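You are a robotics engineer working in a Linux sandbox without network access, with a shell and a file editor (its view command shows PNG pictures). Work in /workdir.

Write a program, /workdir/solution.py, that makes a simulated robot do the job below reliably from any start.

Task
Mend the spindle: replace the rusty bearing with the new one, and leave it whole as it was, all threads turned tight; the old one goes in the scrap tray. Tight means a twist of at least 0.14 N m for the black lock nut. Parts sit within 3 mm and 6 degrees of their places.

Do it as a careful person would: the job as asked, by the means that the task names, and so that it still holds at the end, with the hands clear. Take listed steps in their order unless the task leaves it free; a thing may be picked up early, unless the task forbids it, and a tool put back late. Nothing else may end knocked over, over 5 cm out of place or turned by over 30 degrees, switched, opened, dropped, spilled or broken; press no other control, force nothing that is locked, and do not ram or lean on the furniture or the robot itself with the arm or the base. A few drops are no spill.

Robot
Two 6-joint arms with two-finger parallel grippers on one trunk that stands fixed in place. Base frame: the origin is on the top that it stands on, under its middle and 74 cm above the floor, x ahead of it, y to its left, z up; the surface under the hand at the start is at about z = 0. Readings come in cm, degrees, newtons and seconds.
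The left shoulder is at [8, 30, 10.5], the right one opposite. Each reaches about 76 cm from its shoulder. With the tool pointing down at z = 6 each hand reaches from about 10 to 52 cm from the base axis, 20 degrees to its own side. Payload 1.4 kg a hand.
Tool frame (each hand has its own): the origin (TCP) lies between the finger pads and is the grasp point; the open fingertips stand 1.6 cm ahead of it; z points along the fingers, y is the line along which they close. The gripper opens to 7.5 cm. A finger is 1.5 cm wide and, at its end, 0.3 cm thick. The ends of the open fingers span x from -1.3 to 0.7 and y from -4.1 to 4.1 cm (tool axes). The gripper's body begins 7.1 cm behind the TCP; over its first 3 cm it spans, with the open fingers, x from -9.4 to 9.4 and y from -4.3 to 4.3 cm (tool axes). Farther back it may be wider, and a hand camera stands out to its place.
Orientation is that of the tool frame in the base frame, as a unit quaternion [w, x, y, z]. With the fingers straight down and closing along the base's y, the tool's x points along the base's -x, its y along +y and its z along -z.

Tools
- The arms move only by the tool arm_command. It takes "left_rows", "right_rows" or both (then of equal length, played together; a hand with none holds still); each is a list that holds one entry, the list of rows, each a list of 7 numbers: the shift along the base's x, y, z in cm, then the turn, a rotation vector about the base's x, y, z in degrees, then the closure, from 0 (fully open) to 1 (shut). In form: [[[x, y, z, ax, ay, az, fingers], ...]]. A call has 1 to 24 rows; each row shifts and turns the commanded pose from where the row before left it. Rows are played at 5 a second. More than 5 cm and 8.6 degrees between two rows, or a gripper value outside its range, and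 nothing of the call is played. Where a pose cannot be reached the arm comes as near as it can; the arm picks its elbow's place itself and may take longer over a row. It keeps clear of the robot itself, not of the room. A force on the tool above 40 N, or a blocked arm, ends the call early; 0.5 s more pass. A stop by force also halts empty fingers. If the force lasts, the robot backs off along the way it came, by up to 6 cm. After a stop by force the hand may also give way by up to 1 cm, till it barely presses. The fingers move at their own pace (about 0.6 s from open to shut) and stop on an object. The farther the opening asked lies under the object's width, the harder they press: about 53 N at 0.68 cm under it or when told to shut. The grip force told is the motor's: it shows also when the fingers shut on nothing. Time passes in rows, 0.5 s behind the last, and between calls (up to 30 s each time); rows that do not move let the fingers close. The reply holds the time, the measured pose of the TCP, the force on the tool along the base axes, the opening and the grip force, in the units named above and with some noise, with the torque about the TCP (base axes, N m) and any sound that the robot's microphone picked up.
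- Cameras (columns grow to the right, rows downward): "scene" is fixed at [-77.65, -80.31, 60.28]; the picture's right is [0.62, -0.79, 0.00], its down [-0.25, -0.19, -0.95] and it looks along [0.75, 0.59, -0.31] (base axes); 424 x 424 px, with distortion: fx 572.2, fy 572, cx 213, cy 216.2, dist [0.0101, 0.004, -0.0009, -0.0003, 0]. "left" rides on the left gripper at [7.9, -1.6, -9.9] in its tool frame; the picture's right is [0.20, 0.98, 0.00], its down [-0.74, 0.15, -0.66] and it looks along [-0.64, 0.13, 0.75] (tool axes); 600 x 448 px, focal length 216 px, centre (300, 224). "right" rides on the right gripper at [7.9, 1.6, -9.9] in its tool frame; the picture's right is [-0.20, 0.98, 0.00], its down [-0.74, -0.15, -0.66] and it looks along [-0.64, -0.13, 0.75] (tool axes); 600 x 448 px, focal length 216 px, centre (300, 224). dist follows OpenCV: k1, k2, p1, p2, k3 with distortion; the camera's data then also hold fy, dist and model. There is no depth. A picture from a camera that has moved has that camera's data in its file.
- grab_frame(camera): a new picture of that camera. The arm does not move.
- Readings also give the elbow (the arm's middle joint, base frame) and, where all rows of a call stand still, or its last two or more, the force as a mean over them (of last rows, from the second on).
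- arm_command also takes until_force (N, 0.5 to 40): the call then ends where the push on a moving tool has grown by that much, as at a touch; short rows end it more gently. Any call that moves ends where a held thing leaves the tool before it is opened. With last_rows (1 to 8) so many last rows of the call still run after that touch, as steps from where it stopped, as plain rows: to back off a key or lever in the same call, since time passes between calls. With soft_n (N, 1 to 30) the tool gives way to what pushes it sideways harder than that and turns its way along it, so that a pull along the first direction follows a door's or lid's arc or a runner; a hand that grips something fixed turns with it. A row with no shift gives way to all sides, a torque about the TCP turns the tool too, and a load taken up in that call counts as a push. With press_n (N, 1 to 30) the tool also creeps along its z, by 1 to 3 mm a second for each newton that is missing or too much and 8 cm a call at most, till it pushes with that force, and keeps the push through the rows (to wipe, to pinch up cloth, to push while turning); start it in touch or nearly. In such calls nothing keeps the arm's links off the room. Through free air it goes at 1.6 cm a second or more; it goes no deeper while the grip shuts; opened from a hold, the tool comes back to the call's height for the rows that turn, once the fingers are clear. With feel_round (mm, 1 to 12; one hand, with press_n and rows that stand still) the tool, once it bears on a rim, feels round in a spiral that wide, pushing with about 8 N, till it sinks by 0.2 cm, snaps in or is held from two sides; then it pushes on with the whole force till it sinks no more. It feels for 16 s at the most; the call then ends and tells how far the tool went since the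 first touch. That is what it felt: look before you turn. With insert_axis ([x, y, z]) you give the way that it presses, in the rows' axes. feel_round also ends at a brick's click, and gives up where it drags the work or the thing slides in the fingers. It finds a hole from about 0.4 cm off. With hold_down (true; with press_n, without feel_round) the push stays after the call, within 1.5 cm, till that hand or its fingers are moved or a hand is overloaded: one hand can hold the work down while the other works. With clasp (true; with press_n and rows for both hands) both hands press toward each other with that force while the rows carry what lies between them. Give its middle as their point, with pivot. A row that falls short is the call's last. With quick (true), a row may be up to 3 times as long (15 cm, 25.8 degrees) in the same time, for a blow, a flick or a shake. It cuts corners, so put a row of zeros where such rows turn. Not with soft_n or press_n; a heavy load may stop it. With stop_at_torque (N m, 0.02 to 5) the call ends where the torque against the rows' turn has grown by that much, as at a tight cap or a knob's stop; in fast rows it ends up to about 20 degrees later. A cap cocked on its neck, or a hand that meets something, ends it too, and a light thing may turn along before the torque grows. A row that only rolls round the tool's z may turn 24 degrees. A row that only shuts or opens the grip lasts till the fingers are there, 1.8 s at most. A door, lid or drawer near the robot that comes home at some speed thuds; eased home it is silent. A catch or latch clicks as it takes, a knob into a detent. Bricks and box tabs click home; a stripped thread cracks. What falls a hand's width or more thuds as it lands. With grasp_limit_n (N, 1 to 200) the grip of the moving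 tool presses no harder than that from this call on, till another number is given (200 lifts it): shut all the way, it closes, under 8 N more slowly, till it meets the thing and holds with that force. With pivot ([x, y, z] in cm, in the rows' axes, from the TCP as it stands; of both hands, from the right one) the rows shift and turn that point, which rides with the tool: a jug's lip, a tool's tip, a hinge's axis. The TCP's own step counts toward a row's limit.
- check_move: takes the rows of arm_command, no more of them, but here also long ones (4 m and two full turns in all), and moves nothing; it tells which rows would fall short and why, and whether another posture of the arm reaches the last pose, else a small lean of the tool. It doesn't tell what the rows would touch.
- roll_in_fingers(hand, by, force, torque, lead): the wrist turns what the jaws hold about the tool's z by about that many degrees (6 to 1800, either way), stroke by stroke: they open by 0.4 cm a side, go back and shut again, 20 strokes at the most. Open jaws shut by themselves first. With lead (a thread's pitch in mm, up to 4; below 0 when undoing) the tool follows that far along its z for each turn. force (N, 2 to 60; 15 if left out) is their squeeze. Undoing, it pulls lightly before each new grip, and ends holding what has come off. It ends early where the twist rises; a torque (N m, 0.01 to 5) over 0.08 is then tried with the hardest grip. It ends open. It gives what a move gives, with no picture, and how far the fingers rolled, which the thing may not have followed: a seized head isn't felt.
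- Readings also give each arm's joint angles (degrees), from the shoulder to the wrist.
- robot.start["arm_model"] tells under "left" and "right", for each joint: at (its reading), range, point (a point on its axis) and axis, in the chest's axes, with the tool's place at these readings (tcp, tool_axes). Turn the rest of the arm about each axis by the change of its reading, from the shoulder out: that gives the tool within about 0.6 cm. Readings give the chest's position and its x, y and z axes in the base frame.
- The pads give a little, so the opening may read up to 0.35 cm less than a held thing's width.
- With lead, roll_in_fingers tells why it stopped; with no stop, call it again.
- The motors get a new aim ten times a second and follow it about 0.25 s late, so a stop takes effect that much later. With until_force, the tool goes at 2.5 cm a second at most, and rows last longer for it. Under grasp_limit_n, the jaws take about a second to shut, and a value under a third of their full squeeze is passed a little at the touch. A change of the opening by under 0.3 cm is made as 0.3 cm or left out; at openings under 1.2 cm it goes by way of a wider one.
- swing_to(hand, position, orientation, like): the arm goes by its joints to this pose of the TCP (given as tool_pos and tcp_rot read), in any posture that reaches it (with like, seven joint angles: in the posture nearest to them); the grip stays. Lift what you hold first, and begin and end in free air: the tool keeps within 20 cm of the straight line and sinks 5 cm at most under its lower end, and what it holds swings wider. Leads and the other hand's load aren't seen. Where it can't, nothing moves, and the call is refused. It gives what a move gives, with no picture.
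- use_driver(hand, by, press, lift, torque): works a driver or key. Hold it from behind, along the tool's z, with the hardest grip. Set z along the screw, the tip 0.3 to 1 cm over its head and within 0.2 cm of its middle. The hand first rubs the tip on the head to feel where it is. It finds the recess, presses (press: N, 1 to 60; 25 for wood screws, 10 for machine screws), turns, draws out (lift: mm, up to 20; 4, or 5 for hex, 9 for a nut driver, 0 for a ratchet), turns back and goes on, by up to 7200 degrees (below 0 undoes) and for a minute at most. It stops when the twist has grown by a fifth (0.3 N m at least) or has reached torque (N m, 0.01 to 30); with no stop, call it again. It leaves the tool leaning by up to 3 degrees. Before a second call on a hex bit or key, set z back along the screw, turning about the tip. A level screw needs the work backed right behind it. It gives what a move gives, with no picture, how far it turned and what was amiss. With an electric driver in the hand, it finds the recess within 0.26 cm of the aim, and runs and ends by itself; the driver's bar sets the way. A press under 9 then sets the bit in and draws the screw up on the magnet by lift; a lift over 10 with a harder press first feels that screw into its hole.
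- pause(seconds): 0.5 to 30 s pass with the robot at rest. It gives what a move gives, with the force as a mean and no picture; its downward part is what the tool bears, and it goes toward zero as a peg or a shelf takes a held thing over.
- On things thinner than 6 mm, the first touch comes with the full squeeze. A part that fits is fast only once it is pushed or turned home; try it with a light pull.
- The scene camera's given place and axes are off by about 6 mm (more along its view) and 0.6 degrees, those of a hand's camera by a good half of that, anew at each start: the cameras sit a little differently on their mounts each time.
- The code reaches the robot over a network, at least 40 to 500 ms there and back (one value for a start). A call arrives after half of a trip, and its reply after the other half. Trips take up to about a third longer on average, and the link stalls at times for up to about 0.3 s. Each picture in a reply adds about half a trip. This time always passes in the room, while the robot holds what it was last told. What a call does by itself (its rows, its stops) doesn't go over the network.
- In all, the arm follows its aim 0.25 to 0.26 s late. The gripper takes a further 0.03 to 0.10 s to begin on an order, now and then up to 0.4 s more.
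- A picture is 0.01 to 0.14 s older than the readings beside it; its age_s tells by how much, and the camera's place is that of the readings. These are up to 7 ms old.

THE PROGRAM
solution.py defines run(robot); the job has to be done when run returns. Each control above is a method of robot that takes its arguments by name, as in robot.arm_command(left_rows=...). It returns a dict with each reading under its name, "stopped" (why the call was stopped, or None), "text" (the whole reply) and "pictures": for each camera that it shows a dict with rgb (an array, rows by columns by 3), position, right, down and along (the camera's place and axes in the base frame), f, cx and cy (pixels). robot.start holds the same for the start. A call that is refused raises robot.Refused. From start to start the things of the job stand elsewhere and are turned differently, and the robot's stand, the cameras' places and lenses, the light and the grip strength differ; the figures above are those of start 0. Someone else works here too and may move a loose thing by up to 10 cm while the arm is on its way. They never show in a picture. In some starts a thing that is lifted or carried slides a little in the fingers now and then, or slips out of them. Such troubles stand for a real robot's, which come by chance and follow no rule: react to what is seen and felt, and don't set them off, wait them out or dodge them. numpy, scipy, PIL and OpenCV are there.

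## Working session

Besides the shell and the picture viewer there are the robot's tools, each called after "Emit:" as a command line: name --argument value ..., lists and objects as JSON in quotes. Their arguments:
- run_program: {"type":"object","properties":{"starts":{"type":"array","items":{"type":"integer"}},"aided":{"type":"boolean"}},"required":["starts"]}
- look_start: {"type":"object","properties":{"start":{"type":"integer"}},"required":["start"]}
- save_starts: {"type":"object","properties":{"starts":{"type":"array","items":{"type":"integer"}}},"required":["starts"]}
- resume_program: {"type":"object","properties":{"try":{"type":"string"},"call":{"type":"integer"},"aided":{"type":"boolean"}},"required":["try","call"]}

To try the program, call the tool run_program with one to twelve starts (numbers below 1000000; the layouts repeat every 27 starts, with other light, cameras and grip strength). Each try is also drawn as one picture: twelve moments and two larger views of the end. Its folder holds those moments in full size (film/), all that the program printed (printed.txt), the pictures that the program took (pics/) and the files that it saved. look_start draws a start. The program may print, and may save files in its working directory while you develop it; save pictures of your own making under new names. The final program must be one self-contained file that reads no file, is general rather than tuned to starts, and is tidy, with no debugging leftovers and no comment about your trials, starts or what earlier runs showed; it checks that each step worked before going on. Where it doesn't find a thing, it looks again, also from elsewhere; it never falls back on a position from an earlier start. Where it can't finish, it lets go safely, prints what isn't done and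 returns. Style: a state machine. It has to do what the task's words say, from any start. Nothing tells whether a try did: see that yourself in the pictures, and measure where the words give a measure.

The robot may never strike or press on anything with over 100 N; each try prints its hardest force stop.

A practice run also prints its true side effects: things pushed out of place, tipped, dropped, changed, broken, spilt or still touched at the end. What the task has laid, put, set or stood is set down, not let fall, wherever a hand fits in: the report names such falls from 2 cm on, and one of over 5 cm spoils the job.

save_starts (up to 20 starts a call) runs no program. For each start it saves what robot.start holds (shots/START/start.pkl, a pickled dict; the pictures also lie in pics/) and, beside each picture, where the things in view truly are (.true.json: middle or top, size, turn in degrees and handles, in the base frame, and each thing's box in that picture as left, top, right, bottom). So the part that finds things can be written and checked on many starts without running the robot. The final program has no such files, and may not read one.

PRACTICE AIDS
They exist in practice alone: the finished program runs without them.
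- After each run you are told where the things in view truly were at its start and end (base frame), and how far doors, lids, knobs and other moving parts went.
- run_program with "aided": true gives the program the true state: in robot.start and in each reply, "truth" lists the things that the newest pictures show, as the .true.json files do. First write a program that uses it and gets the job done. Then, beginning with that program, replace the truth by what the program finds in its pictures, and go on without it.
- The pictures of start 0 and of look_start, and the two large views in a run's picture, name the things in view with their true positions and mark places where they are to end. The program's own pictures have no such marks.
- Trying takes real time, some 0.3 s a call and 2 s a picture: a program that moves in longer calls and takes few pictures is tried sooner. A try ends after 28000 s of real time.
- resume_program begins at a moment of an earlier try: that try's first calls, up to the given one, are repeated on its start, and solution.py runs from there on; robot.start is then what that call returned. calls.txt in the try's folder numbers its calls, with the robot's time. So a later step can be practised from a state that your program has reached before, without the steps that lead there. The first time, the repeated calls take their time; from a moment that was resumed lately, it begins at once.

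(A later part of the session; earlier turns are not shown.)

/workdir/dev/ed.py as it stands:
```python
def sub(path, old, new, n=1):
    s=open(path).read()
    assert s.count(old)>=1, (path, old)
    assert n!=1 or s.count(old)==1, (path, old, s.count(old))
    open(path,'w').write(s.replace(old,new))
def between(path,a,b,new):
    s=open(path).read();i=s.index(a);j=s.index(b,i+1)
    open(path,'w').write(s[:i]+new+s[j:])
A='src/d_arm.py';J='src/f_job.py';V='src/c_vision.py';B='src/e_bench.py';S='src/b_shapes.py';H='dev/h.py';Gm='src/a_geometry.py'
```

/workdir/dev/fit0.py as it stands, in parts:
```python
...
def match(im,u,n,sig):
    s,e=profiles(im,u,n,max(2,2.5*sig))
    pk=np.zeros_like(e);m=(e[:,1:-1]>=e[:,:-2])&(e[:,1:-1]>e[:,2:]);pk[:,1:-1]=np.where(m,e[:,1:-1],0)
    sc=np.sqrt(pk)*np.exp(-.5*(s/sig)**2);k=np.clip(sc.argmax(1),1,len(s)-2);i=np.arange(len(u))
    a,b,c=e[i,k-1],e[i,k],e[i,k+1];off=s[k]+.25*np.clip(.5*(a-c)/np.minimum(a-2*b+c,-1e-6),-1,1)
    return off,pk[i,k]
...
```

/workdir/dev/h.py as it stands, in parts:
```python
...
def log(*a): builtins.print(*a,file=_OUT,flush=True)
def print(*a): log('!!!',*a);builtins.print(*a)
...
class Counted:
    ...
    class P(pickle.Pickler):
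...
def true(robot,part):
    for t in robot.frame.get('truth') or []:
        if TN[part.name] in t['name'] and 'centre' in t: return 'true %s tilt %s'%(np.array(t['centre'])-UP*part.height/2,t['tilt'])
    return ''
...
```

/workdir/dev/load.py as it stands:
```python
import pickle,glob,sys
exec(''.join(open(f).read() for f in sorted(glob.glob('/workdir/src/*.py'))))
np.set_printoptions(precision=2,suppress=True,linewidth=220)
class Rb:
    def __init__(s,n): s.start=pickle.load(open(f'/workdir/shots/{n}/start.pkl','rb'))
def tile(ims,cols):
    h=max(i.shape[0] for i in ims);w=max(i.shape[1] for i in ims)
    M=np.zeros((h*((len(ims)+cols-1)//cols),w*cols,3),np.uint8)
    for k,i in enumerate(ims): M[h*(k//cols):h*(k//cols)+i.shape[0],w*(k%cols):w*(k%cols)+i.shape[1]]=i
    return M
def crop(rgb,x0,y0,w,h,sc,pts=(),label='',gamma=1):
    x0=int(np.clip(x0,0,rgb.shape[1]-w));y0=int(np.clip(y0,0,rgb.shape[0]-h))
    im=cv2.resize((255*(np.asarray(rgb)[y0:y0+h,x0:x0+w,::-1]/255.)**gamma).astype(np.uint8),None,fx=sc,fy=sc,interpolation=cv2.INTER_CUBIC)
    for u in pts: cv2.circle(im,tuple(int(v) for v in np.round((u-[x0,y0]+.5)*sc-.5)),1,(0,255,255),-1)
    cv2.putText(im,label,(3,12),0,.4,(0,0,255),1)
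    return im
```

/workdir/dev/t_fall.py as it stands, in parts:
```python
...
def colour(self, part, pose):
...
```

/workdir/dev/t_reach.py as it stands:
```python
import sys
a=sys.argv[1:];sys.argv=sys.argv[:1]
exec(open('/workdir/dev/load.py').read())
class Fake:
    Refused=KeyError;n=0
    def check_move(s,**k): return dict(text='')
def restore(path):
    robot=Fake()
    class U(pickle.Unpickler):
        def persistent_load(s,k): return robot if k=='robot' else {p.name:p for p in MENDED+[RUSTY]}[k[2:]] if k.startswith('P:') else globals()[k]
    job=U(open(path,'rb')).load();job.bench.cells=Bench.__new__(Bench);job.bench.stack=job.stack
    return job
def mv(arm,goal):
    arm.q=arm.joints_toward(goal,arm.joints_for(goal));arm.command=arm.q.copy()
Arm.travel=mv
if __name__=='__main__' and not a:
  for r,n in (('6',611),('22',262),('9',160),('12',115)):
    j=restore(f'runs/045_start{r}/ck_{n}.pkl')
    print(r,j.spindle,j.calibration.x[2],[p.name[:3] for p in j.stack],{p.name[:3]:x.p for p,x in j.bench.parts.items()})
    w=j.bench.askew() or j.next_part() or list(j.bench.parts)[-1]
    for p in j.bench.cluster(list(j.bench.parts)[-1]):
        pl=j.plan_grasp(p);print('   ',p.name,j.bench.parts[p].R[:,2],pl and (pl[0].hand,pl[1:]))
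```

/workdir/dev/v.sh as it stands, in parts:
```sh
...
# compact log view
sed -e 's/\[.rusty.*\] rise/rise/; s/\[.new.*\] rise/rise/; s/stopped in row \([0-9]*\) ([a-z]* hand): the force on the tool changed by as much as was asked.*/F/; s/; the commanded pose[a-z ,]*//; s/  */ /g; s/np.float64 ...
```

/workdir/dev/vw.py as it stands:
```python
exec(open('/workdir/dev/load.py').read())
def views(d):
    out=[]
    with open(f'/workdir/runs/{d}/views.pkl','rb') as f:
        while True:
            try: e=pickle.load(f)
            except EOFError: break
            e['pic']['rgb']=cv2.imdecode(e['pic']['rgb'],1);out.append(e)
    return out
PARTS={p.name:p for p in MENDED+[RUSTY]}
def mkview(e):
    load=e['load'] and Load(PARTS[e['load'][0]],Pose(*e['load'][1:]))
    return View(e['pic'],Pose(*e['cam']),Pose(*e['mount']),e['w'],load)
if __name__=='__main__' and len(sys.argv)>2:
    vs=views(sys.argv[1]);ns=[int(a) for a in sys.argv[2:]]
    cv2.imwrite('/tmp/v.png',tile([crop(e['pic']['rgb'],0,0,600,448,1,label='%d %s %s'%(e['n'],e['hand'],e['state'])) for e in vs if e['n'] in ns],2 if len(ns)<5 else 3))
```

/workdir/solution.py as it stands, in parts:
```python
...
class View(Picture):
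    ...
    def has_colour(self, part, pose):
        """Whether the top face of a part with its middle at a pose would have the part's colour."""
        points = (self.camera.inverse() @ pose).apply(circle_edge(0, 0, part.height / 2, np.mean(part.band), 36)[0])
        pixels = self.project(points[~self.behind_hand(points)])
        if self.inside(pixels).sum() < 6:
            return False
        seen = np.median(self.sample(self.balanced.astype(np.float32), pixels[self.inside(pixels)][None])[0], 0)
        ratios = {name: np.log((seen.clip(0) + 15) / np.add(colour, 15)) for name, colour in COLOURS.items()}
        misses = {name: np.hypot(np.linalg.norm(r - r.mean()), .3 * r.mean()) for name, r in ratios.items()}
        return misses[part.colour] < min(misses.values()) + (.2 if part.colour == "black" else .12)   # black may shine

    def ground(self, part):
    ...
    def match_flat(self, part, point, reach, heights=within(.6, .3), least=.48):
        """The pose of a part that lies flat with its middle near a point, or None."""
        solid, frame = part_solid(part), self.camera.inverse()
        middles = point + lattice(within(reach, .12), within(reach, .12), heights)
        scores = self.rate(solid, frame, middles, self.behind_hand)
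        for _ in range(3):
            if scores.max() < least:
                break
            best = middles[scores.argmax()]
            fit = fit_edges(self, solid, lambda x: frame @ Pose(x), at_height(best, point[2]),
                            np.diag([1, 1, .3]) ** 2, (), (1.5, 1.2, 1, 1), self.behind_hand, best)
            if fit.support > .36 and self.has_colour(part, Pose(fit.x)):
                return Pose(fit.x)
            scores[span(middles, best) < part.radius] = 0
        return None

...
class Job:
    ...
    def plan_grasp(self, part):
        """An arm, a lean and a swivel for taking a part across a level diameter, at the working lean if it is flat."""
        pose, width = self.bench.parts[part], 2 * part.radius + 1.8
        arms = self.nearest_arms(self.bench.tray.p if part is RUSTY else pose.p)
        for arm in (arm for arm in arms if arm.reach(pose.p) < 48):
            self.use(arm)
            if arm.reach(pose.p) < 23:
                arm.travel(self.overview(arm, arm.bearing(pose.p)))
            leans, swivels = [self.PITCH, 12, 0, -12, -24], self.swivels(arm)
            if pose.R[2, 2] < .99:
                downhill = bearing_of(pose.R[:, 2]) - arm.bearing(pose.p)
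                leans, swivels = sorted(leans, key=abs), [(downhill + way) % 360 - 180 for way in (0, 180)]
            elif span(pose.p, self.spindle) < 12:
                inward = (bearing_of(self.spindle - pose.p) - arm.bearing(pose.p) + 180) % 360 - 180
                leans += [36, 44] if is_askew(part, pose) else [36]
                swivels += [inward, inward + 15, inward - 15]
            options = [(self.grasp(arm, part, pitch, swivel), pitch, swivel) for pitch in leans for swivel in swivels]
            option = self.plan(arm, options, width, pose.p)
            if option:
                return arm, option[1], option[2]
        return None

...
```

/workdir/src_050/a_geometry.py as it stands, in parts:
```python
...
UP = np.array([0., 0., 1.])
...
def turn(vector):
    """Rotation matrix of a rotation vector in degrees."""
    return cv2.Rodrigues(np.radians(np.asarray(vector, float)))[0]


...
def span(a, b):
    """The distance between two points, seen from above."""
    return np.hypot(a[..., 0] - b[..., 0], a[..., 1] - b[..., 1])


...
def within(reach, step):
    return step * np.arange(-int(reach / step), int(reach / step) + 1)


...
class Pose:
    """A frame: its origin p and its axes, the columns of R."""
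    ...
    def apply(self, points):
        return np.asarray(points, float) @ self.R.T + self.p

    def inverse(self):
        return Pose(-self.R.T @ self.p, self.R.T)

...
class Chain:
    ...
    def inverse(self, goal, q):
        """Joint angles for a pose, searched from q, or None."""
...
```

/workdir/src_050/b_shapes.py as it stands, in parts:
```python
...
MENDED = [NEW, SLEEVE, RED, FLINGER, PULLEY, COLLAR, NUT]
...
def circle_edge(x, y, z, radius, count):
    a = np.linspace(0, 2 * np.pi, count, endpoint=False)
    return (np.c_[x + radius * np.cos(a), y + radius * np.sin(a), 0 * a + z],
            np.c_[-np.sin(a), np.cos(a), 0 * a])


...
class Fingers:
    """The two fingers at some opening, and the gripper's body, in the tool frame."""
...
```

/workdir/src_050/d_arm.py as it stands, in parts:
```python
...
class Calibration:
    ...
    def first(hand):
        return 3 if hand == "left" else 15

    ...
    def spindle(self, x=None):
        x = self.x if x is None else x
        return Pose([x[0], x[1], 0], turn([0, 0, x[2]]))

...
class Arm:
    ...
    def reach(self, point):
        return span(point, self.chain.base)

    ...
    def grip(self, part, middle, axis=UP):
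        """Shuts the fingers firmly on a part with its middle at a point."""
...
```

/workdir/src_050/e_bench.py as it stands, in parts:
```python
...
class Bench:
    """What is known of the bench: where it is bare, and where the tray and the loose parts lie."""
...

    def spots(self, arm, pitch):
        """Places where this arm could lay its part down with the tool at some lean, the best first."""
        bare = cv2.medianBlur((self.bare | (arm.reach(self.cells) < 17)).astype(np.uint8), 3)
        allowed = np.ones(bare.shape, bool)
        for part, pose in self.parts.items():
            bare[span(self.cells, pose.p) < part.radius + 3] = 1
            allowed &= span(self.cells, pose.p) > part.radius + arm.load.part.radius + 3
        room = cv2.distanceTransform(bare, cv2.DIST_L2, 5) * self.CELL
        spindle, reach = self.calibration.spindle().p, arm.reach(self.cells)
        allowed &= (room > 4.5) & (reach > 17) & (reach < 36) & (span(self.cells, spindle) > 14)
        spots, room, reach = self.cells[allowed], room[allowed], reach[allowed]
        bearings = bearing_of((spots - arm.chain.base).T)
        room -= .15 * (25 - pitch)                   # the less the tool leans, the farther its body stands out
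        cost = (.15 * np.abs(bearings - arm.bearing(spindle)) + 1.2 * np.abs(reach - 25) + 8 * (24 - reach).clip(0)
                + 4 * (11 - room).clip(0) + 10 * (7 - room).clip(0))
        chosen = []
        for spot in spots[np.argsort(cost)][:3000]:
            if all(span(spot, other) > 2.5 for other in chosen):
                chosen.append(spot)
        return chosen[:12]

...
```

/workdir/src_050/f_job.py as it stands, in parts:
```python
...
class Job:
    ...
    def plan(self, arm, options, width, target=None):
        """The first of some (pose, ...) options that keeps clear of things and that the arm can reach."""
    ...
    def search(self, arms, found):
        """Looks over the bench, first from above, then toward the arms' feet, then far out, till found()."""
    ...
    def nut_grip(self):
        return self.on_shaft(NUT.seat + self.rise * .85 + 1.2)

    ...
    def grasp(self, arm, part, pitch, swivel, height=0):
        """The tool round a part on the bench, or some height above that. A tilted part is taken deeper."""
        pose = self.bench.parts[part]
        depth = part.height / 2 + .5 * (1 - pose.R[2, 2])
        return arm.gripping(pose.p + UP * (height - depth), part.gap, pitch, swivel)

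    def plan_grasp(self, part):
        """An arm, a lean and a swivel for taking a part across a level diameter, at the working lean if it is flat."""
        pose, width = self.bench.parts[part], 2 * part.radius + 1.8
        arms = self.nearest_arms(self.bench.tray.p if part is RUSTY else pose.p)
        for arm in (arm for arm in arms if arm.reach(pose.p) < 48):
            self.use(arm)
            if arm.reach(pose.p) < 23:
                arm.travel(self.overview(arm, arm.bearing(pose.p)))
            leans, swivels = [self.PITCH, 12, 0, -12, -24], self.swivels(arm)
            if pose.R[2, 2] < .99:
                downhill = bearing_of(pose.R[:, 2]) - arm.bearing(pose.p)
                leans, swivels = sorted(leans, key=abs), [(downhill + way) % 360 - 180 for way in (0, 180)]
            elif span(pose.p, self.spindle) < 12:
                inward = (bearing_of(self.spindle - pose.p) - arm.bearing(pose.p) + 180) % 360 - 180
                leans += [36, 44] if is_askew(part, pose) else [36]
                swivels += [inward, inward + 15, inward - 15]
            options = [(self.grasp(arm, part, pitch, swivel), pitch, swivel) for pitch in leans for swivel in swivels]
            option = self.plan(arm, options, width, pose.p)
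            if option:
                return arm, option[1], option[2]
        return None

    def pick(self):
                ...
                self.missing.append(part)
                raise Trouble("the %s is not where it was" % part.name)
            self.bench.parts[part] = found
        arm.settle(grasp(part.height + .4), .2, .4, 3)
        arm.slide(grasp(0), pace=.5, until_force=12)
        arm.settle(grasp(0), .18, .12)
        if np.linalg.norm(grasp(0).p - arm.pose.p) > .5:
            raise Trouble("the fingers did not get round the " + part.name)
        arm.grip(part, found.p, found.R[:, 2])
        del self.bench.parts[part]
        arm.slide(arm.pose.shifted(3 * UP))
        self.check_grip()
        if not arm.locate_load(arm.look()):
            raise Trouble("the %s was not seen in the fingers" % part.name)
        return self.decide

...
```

View /workdir/runs/051_start117/film.png

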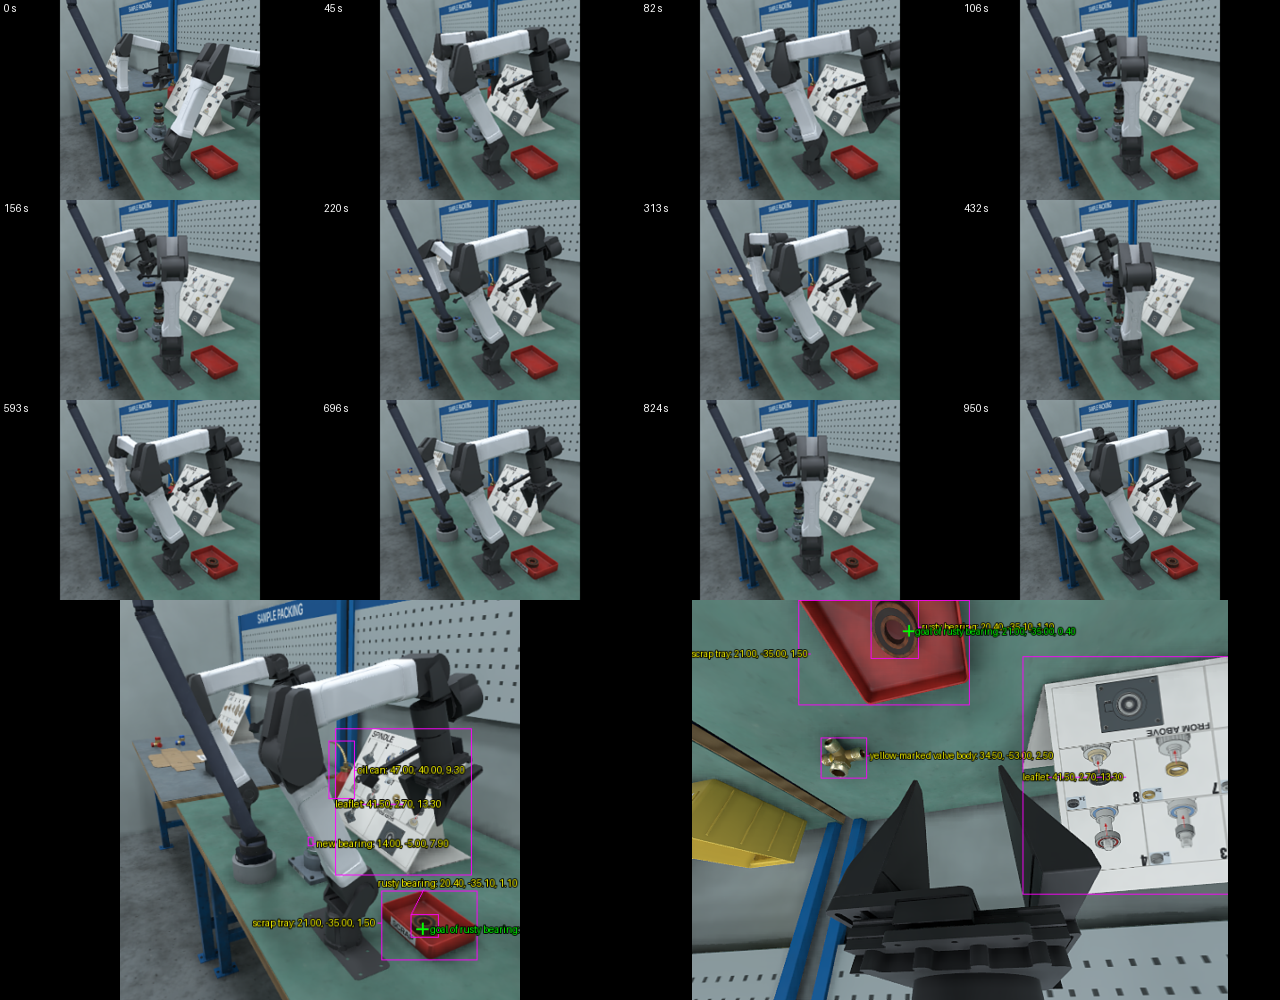

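```bash
cd /workdir; python3 - <<'E'
import json,glob
for s in (9,0,4):
    for t in json.load(open(glob.glob(f'shots/{s}/pics/*scene.true.json')[0])):
        if any(k in t['name'] for k in('oil','leaf','valve')): print(s,{k:v for k,v in t.items() if k!='box'})
E
cat dev/mp.py; ls runs/051_start117/ck_* | sed 's/.*ck_//; s/.pkl//' | sort -n | tr '\n' ' '; python3 dev/vw.py 051_start117 433 436 438 443; grep -h "not where it was\|missed the [^n]" runs/0[2-5]*/printed.txt | sort | uniq -c
```

```text
import sys,glob,cv2,numpy as np
run=sys.argv[1];ims=[]
for n in sys.argv[2:]:
    f=glob.glob('runs/%s/pics/%03d_*.png'%(run,int(n)))[0];im=cv2.imread(f)
    cv2.putText(im,f.split('/')[-1],(5,20),0,.6,(0,255,255),2);ims.append(im)
k=3 if len(ims)>4 else 2
while len(ims)%k: ims.append(ims[0]*0)
M=np.vstack([np.hstack(ims[i:i+k]) for i in range(0,len(ims),k)])
cv2.imwrite('/tmp/v.png',M)
6 10 24 39 84 94 104 115 127 142 154 167 177 189 198 211 221 231 245 261 282 294 315 326 345 358 379 392 411 426 431 433 443 462 474 489 557       1 pick: the fingers missed the spacer sleeve
      6 pick: the fingers missed the thrust collar
      3 pick: the flinger ring is not where it was
      8 pick: the lock nut is not where it was
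     19 pick: the new bearing is not where it was
      3 pick: the red bearing is not where it was
     11 pick: the spacer sleeve is not where it was
     22 pick: the thrust collar is not where it was
      2 pick: the toothed pulley is not where it was
     30 take_off: the fingers missed the spacer sleeve
      1 take_off: the fingers missed the toothed pulleyTraceback (most recent call last):
  File "<stdin>", line 4, in <module>
  File "<stdin>", line 4, in <genexpr>
TypeError: string indices must be integers, not 'str'
```

View /tmp/v.png

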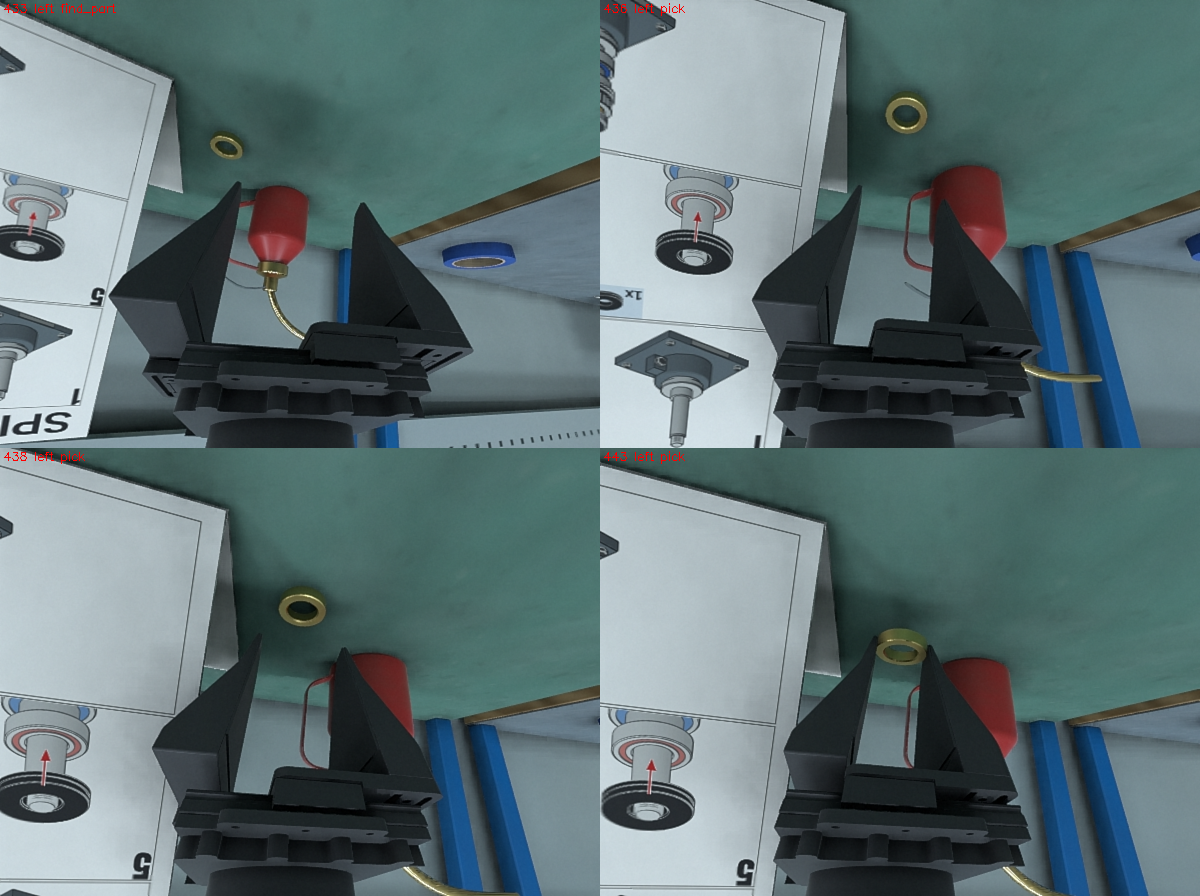

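```bash
cd /workdir; python3 - <<'E'
import json,glob
for s in (9,):
    d=json.load(open(glob.glob(f'shots/{s}/pics/*scene.true.json')[0]))
    L=d if isinstance(d,list) else next(v for v in d.values() if isinstance(v,list))
    for t in L:
        if any(k in t['name'] for k in('oil','leaf','valve')): print(s,{k:v for k,v in t.items() if k!='box'})
E
cat > dev/t_map.py <<'E'
import sys
R=sys.argv[1:];sys.argv=[sys.argv[0],'x']
exec(open('/workdir/dev/t_reach.py').read())
ims=[]
for a in R:
    r,n=a.split('@');j=restore(f'runs/{r}/ck_{n}.pkl');b=j.bench
    im=np.dstack([b.bare*90,b.bare*200,b.bare*90]).astype(np.uint8)
    im=cv2.resize(im,None,fx=2,fy=2,interpolation=cv2.INTER_NEAREST)
    px=lambda p:(int((p[1]+70)*4),int((p[0]+15)*4))
    for p,x in b.parts.items(): cv2.circle(im,px(x.p),int(p.radius*4),(0,0,255))
    cv2.circle(im,px(j.spindle),12,(255,0,0))
    for y in(30,-30): cv2.circle(im,px([6,y]),68,(255,255,0));cv2.circle(im,px([6,y]),144,(255,255,0))
    ims.append(im[::-1,::-1])
cv2.imwrite('/tmp/v.png',tile(ims,2))
E
for s in 110 111 115 119; do echo -n "051_start$s@$(grep '== scrap' runs/051_start$s/log.txt | head -1 | awk '{print $4}') "; done > /tmp/l; python3 dev/t_map.py 051_start117@245 051_start117@433 $(cat /tmp/l)
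```

```text
9 {'name': 'oil can', 'centre': [47.0, 40.0, 9.3], 'size': [18.6, 7.8, 18.6], 'yaw': -90.0, 'tilt': 0, 'foot_top_z': [0.0, 18.6], 'handles': [[47.0, 30.9, 6.0]]}
9 {'name': 'yellow-marked valve body', 'centre': [34.5, -53.0, 2.5], 'size': [7.6, 5.2, 5.1], 'yaw': -90.0, 'tilt': 0, 'foot_top_z': [0.0, 5.1]}
9 {'name': 'leaflet', 'centre': [41.5, 3.0, 13.3], 'size': [42.0, 19.3, 26.5], 'yaw': -94.0, 'tilt': 0, 'foot_top_z': [0.0, 26.5]}
```

View /tmp/v.png

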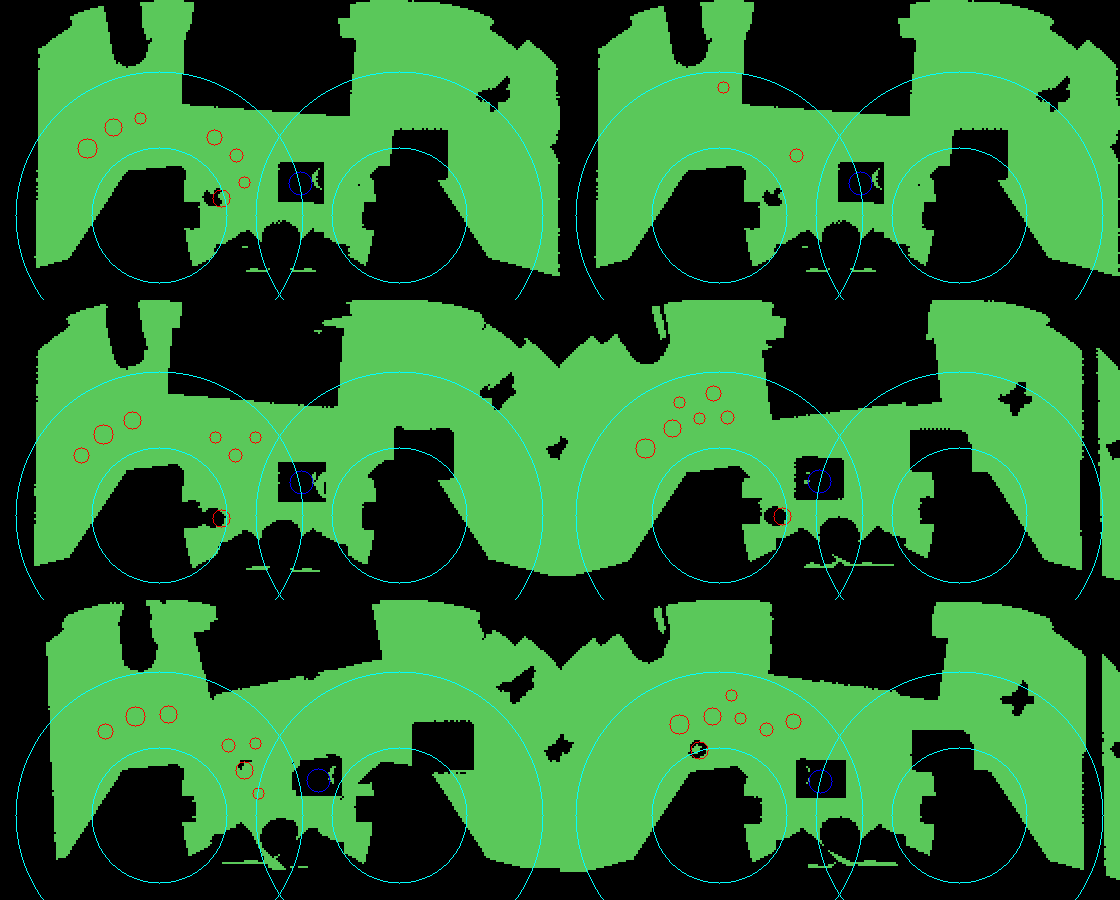

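```bash
cd /workdir; cat > /tmp/e.py <<'E'
exec(open('dev/ed.py').read())
between(B,'''    def spots(self, arm, pitch):''','''        spindle, reach = ''','''    def vacate(self, part):
        self.bare |= span(self.cells, self.parts.pop(part).p) < part.radius + 3

    def room(self, arm):
        """How far each cell is from what hides the bench, other than this arm and the parts; negative within."""
        bare = cv2.medianBlur((self.bare | (arm.reach(self.cells) < 17)).astype(np.uint8), 3)
        for part, pose in self.parts.items():
            bare[span(self.cells, pose.p) < part.radius + 3] = 1
        outside, inside = (cv2.distanceTransform(mask, cv2.DIST_L2, 5) for mask in (bare, 1 - bare))
        return (outside - inside) * self.CELL

    def roomiest_first(self, arm, options, width):
        """Some (pose, ...) options, with those last that bring the gripper near whatever stands on the bench."""
        room, skin = self.room(arm), Fingers(width).skin()
        room[(arm.reach(self.cells) < 22) | (span(self.cells, self.calibration.spindle().p) < 12)] = np.inf
        room[self.cells[..., 0] < arm.chain.base[0] + 4] = np.inf

        def crowding(option):
            index = np.rint((option[0].apply(skin) - self.cells[0, 0])[:, :2] / self.CELL).astype(int)
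            return -min(2, room[tuple(index.clip(0, np.subtract(room.shape, 1)).T)].min())

        return sorted(options, key=crowding)

    def spots(self, arm, pitch):
        """Places where this arm could lay its part down with the tool at some lean, the best first."""
        room, allowed = self.room(arm), np.ones(self.bare.shape, bool)
        for part, pose in self.parts.items():
            allowed &= span(self.cells, pose.p) > part.radius + arm.load.part.radius + 3
''')
sub(J,'''            option = self.plan(arm, options, width, pose.p)
''','''            option = self.plan(arm, self.bench.roomiest_first(arm, options, width), width, pose.p)
''')
sub(J,'''        arm.grip(part, found.p, found.R[:, 2])
        del self.bench.parts[part]
''','''        arm.grip(part, found.p, found.R[:, 2])
        self.bench.vacate(part)
''')
sub(J,'NUT.seat + self.rise * .85 + 1.2','NUT.seat + self.rise * .75 + 1.32')
E
python3 /tmp/e.py; sed -i 's/job.bench.cells=Bench.__new__(Bench)/job.bench.cells=Bench(None,None).cells/' dev/t_reach.py
cat > dev/t_mov.py <<'E'
import sys,re,copy
sys.argv=[sys.argv[0],'x']
exec(open('/workdir/dev/t_reach.py').read())
LEAF={108:(44.6,-13.8,-106),109:(45,-8.4,-102),110:(43.7,6.1,-95),111:(40.8,-3,-82),112:(42.8,-10.8,-81),113:(45.5,.4,-92),114:(45.5,-4.2,-82),115:(47.7,-4,-79),116:(46.6,-3.9,-79),117:(41.5,3,-94),118:(45.3,-4.5,-83),119:(46.7,-3.8,-97)}
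def depth(pts,s,sy):
    x,y,a=LEAF[s];q=Pose([x,y,0],turn(UP*(a+90))).inverse().apply(pts)
    leaf=np.minimum.reduce([21-np.abs(q[:,1]),(q[:,0]+9.65-q[:,2]*19.3/26.5)*.8,9.65-q[:,0],26.5-q[:,2]])
    can=np.minimum(3.9-span(pts,np.array([47,sy+42.5])),12-pts[:,2])
    return max(leaf.max(),can.max())
rf=Bench.roomiest_first
def one(s):
    n=[l.split()[3] for l in open(f'runs/051_start{s}/log.txt') if l.startswith('== scrap')][0]
    j=restore(f'runs/051_start{s}/ck_{n}.pkl');j.left.load=j.right.load=None;j.stack[:]=[];sy=min((-10,-5,5),key=lambda y:abs(y-j.spindle[1]))
    rng=np.random.default_rng(s);out=[]
    for part in MENDED:
        home=j.bench.parts[part];j.bench.vacate(part)
        for k in range(13):
            p=home.p+turn(UP*rng.uniform(0,360))[:,0]*rng.uniform(6,10)*(k>0)
            ring=circle_edge(*p,part.radius+1.5,12)[0]
            if k and (depth(ring,s,sy)>0 or any(span(p,o.p)<6 for o in j.bench.parts.values()) or span(p,j.spindle)<10 or j.left.reach(p)<15): continue
            j.bench.parts[part]=Pose(p);res=[]
            for f in (lambda b,a,o,w:o,rf):
                Bench.roomiest_first=f;pl=j.plan_grasp(part)
                res.append(pl and (pl[0].hand[0],pl[1],round(pl[2]),round(depth(j.grasp(pl[0],part,*pl[1:]).apply(Fingers(2*part.radius+1.8).skin()),s,sy),1)))
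            out.append((s,part.name[:4],k,p[:2].round(),*res));del j.bench.parts[part]
    return out
if __name__=='__main__':
    from multiprocessing import Pool
    with Pool(2) as P: R=sum(P.map(one,LEAF,1),[])
    print('normal changed',[r for r in R if r[2]==0 and r[4]!=r[5]])
    M=[r for r in R if r[2]];print(len(M),'none',sum(r[4] is None for r in M),'changed',sum(r[4]!=r[5] for r in M),'lean changed',sum(r[4]!=r[5] and r[4][1]!=r[5][1] for r in M))
    for t in (-1,0,1): print(t,[sum(bool(r[i]) and r[i][3]>t for r in M) for i in (4,5)])
    for r in M:
        if r[5] and r[5][3]>0: print(r)
E
time python3 dev/t_mov.py | sed 's/np.float64//g; s/array//g'
```

```text
normal changed [(117, 'red ', 0, ([26., 16.]), ('l', 25, 0, (-4.6)), ('l', 25, 20, (-5.3))), (118, 'new ', 0, ([30.,  2.]), ('l', 25, 0, (-1.8)), ('l', 25, 35, (-3.0)))]
650 none 0 changed 132 lean changed 25
-1 [np.int64(39), np.int64(37)]
0 [np.int64(8), np.int64(8)]
1 [np.int64(0), np.int64(0)]
(111, 'spac', 4, ([40., 43.]), ('l', 25, 0, (-0.1)), ('l', 25, 95, (0.2)))
(111, 'spac', 5, ([40., 45.]), ('l', 25, 0, (-0.1)), ('l', 25, -90, (0.7)))
(112, 'flin', 6, ([40., 29.]), ('l', 25, 0, (0.2)), ('l', 25, 35, (0.1)))
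(112, 'flin', 11, ([39., 34.]), ('l', 25, 0, (0.1)), ('l', 0, 70, (1.0)))
(112, 'toot', 4, ([35., 14.]), ('l', 25, 0, (-0.3)), ('l', 0, 50, (0.8)))
(114, 'red ', 1, ([45., 30.]), ('l', 25, 0, (0.8)), ('l', 25, 0, (0.8)))
(115, 'toot', 11, ([40., 24.]), ('l', 25, 0, (-1.7)), ('l', 12, 20, (0.6)))
(116, 'toot', 7, ([39., 38.]), ('l', 25, 0, (0.1)), ('l', 25, 70, (0.2)))
real	0m46.683s
user	1m30.541s
sys	0m0.101s
```

```bash
cd /workdir; cp src_050/*.py src/; sed -i 's/NUT.seat + self.rise \* .85 + 1.2/NUT.seat + self.rise * .75 + 1.32/' src/f_job.py; diff -r src src_050; python3 - <<'E'
import glob,re,collections,numpy as np
C=collections.defaultdict(lambda:[0,0,0]);Z=collections.defaultdict(list)
for f in glob.glob('runs/035*/log.txt')+glob.glob('runs/051*/log.txt'):
    for blk in re.split(r'\n(?=== )',open(f).read()):
        if blk.startswith('== put_on') and 'slide' in blk and 'stopped on its way' not in blk:
            name=re.search(r'load (.*) cpu',blk)[1];n=blk.count('   feel')
            C[name][0]+=1;C[name][1]+=n>0;C[name][2]+=n>1
            m=re.search(r'slide \d+ True None miss \[(.*?)\] load-S \[(.*?)\]',blk)
            if n and m: Z[name].append([float(v) for v in m[2].split()])
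for k,v in C.items(): print(k,v,np.round(Z[k],2).tolist())
E
```

```text
diff -r src/f_job.py src_050/f_job.py
303c303
<         return self.on_shaft(NUT.seat + self.rise * .75 + 1.32)
---
>         return self.on_shaft(NUT.seat + self.rise * .85 + 1.2)
new bearing [26, 4, 3] [[0.05, -0.17, 14.99], [0.18, -0.47, 16.17], [0.26, -0.53, 16.04], [0.09, -0.19, 16.26]]
spacer sleeve [24, 5, 1] [[0.0, -0.44, 16.13], [-0.06, 0.13, 14.87], [-0.01, -0.17, 14.8], [0.07, -0.11, 14.78], [0.04, -0.06, 14.85]]
red bearing [24, 1, 0] [[0.06, -0.15, 14.73]]
flinger ring [24, 4, 0] [[0.17, -0.33, 16.06], [-0.15, -0.01, 14.74], [-0.02, -0.08, 14.74], [0.12, 0.12, 14.93]]
toothed pulley [24, 1, 0] [[0.02, 0.01, 14.93]]
thrust collar [24, 2, 0] [[0.04, 0.03, 14.92], [-0.03, -0.03, 14.93]]
lock nut [24, 2, 1] [[0.05, -0.18, 15.74], [-0.01, -0.01, 15.8]]
```

```bash
cd /workdir; grep -l "crack" runs/*/log.txt runs/*/calls.txt 2>/dev/null | head; python3 - <<'E'
import glob,re
for f in sorted(glob.glob('runs/0[2-5]*/log.txt')):
    L=open(f).read().split('\n');st=''
    if any('DROP' in l for l in L): continue
    for i,l in enumerate(L):
        if l.startswith('=='): st=l.split()[1]+' '+l.split('load ')[1].split(' cpu')[0]
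        if 'held thing left' in l:
            m=re.search(r'load(-S)? \[.*?\]',L[i+1]);nx=next((x for x in L[i:] if re.match(r'\s+(match|askew).*\[',x) and 'None' not in x),'')
            print(f[5:-8],st,re.search(r'row \d+',l)[0],m and m[0],'->',re.sub(r' from.*','',nx.strip())[:60])
E
```

```text
020_start30 park thrust collar row 11 load [27.23 24.79 17.51] -> match 109 thrust collar [29.49 21.55 -0.17]
021_start1003 pick None row 5 load [23.33  3.76  2.91] -> match 238 new bearing [23.37  4.37 -0.03]
021_start1003 put_on spacer sleeve row 5 load [27.25 42.43 14.21] -> match 286 spacer sleeve [25.9  46.74 -0.05]
026_start63 put_on spacer sleeve row 19 load [24.56 18.56 17.19] -> match 289 spacer sleeve [24.8  21.89 -0.19]
026_start65 park lock nut row 6 load [19.65 12.89 17.56] -> match 85 lock nut [16.32 -7.42 -0.04]
026_start67 put_on new bearing row 5 load [17.68 17.93 14.38] -> match 230 new bearing [16.99 18.11 -0.11]
038_start103 park red bearing row 5 load [16.96 11.5  17.54] -> match 181 red bearing [11.61 16.66 -0.  ]
038_start103 pick None row 5 load [16.52 52.61  2.73] -> match 371 toothed pulley [16.32 52.38  0.07]
050_start65 put_on lock nut row 1 load [ 18.72 -47.59   2.65] -> match 499 lock nut [ 18.92 -47.06  -0.23]
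051_start108 park thrust collar row 12 load [22.86 16.55 17.22] -> match 112 thrust collar [-2.22  8.74  0.05]
051_start110 put_on red bearing row 4 load [20.44 49.31  9.72] -> match 347 red bearing [20.33 49.43 -0.17]
051_start111 pick None row 6 load [22.59 48.57  2.61] -> match 375 flinger ring [22.1  48.81 -0.07]
```

```bash
cd /workdir; cat > /tmp/e.py <<'E'
exec(open('dev/ed.py').read())
sub(J,'''        """An arm, a lean and a swivel for taking a part across a level diameter, at the working lean if it is flat."""
''','''        """An arm, a lean and a swivel for taking a part across a level diameter, or None.

        The working lean is tried first. At the spindle's foot a steeper one keeps the gripper's body off the shaft.
        """
''')
sub(V,'''        """Whether the top face of a part with its middle at a pose would have the part's colour."""
''','''        """Whether the top face of a part with its middle at a pose would have its colour. Black may shine grey."""
''')
sub(V,'''else .12)   # black may shine
''','''else .12)
''')
sub(V,'''        """The pose of a part that lies flat with its middle near a point, or None."""
''','''        """The pose of a part that lies flat with its middle near a point, or None. Tries the best few rings there."""
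''')
E
python3 /tmp/e.py; ./mk.sh; cat mk.sh; awk 'length>120' solution.py; python3 -m pyflakes solution.py 2>&1 | head; python3 - <<'E'
import ast,re
s=open('/workdir/solution.py').read();t=ast.parse(s)
names=[n.name for n in ast.walk(t) if isinstance(n,(ast.FunctionDef,ast.ClassDef))]
print('unused',[n for n in names if len(re.findall(r'\b'+n+r'\b',s))<2 and not n.startswith('__')])
print(re.findall(r'open\(|truth|dbg|debug|TODO',s),len(s.split('\n')))
E
grep -n "#" solution.py | grep -v "# ---" | cut -c1-150; rm -rf src_052; cp -r src src_052
```

```text
#!/bin/bash
cat src/*.py "$@" > solution.py; python3 -m py_compile solution.py
python3.13: No module named pyflakes
unused []
[] 1769
143:# seat: the height of its underside on the spindle. band: the radii between which its top face has its colour.
144:# gap: how far above its underside the fingertips hold it.
159:PLATE = np.array([5.2, 6.24, 1.07])              # half length, half width and height
162:# Corners of one finger in the tool frame, y counted outward from its pad.
694:    TRAIL = np.array([.25, .52, .55, .63, .48, .43])     # how far the joints trail their commands
695:    HIGH = 19.3                                          # the height at which a held part clears the shaft
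696:    NEAR = (17., 21.)                                    # the reaches between which the arm swings round
709:    # where it is
744:    # poses
827:    # moves
906:    # fingers
935:    # camera
1002:        self.parts, self.tray = {}, None             # the pose of each loose part's middle, and the tray's
1048:        least = .72 if part is COLLAR else .25       # the port of a brass fitting looks much like the collar
1063:        room -= .15 * (25 - pitch)                   # the less the tool leans, the farther its body stands out
1094:    PITCH = 25           # the tool's lean that keeps the gripper's body off the shaft
1095:    SWEEP = 110          # half of one stroke on the nut
1096:    TWIST = .33          # N m that the nut is tightened with, beyond the wrist's friction
1097:    PATIENCE = 6         # how often one step may fail
1102:        self.stack, self.rise = [RUSTY] + MENDED[1:], 0.      # rise: of the top part, above its seat
1125:    # what the states share
1168:        best, found = .52 if part is SLEEVE else .3, None        # the bare shaft looks much like the sleeve
1227:    # states
```

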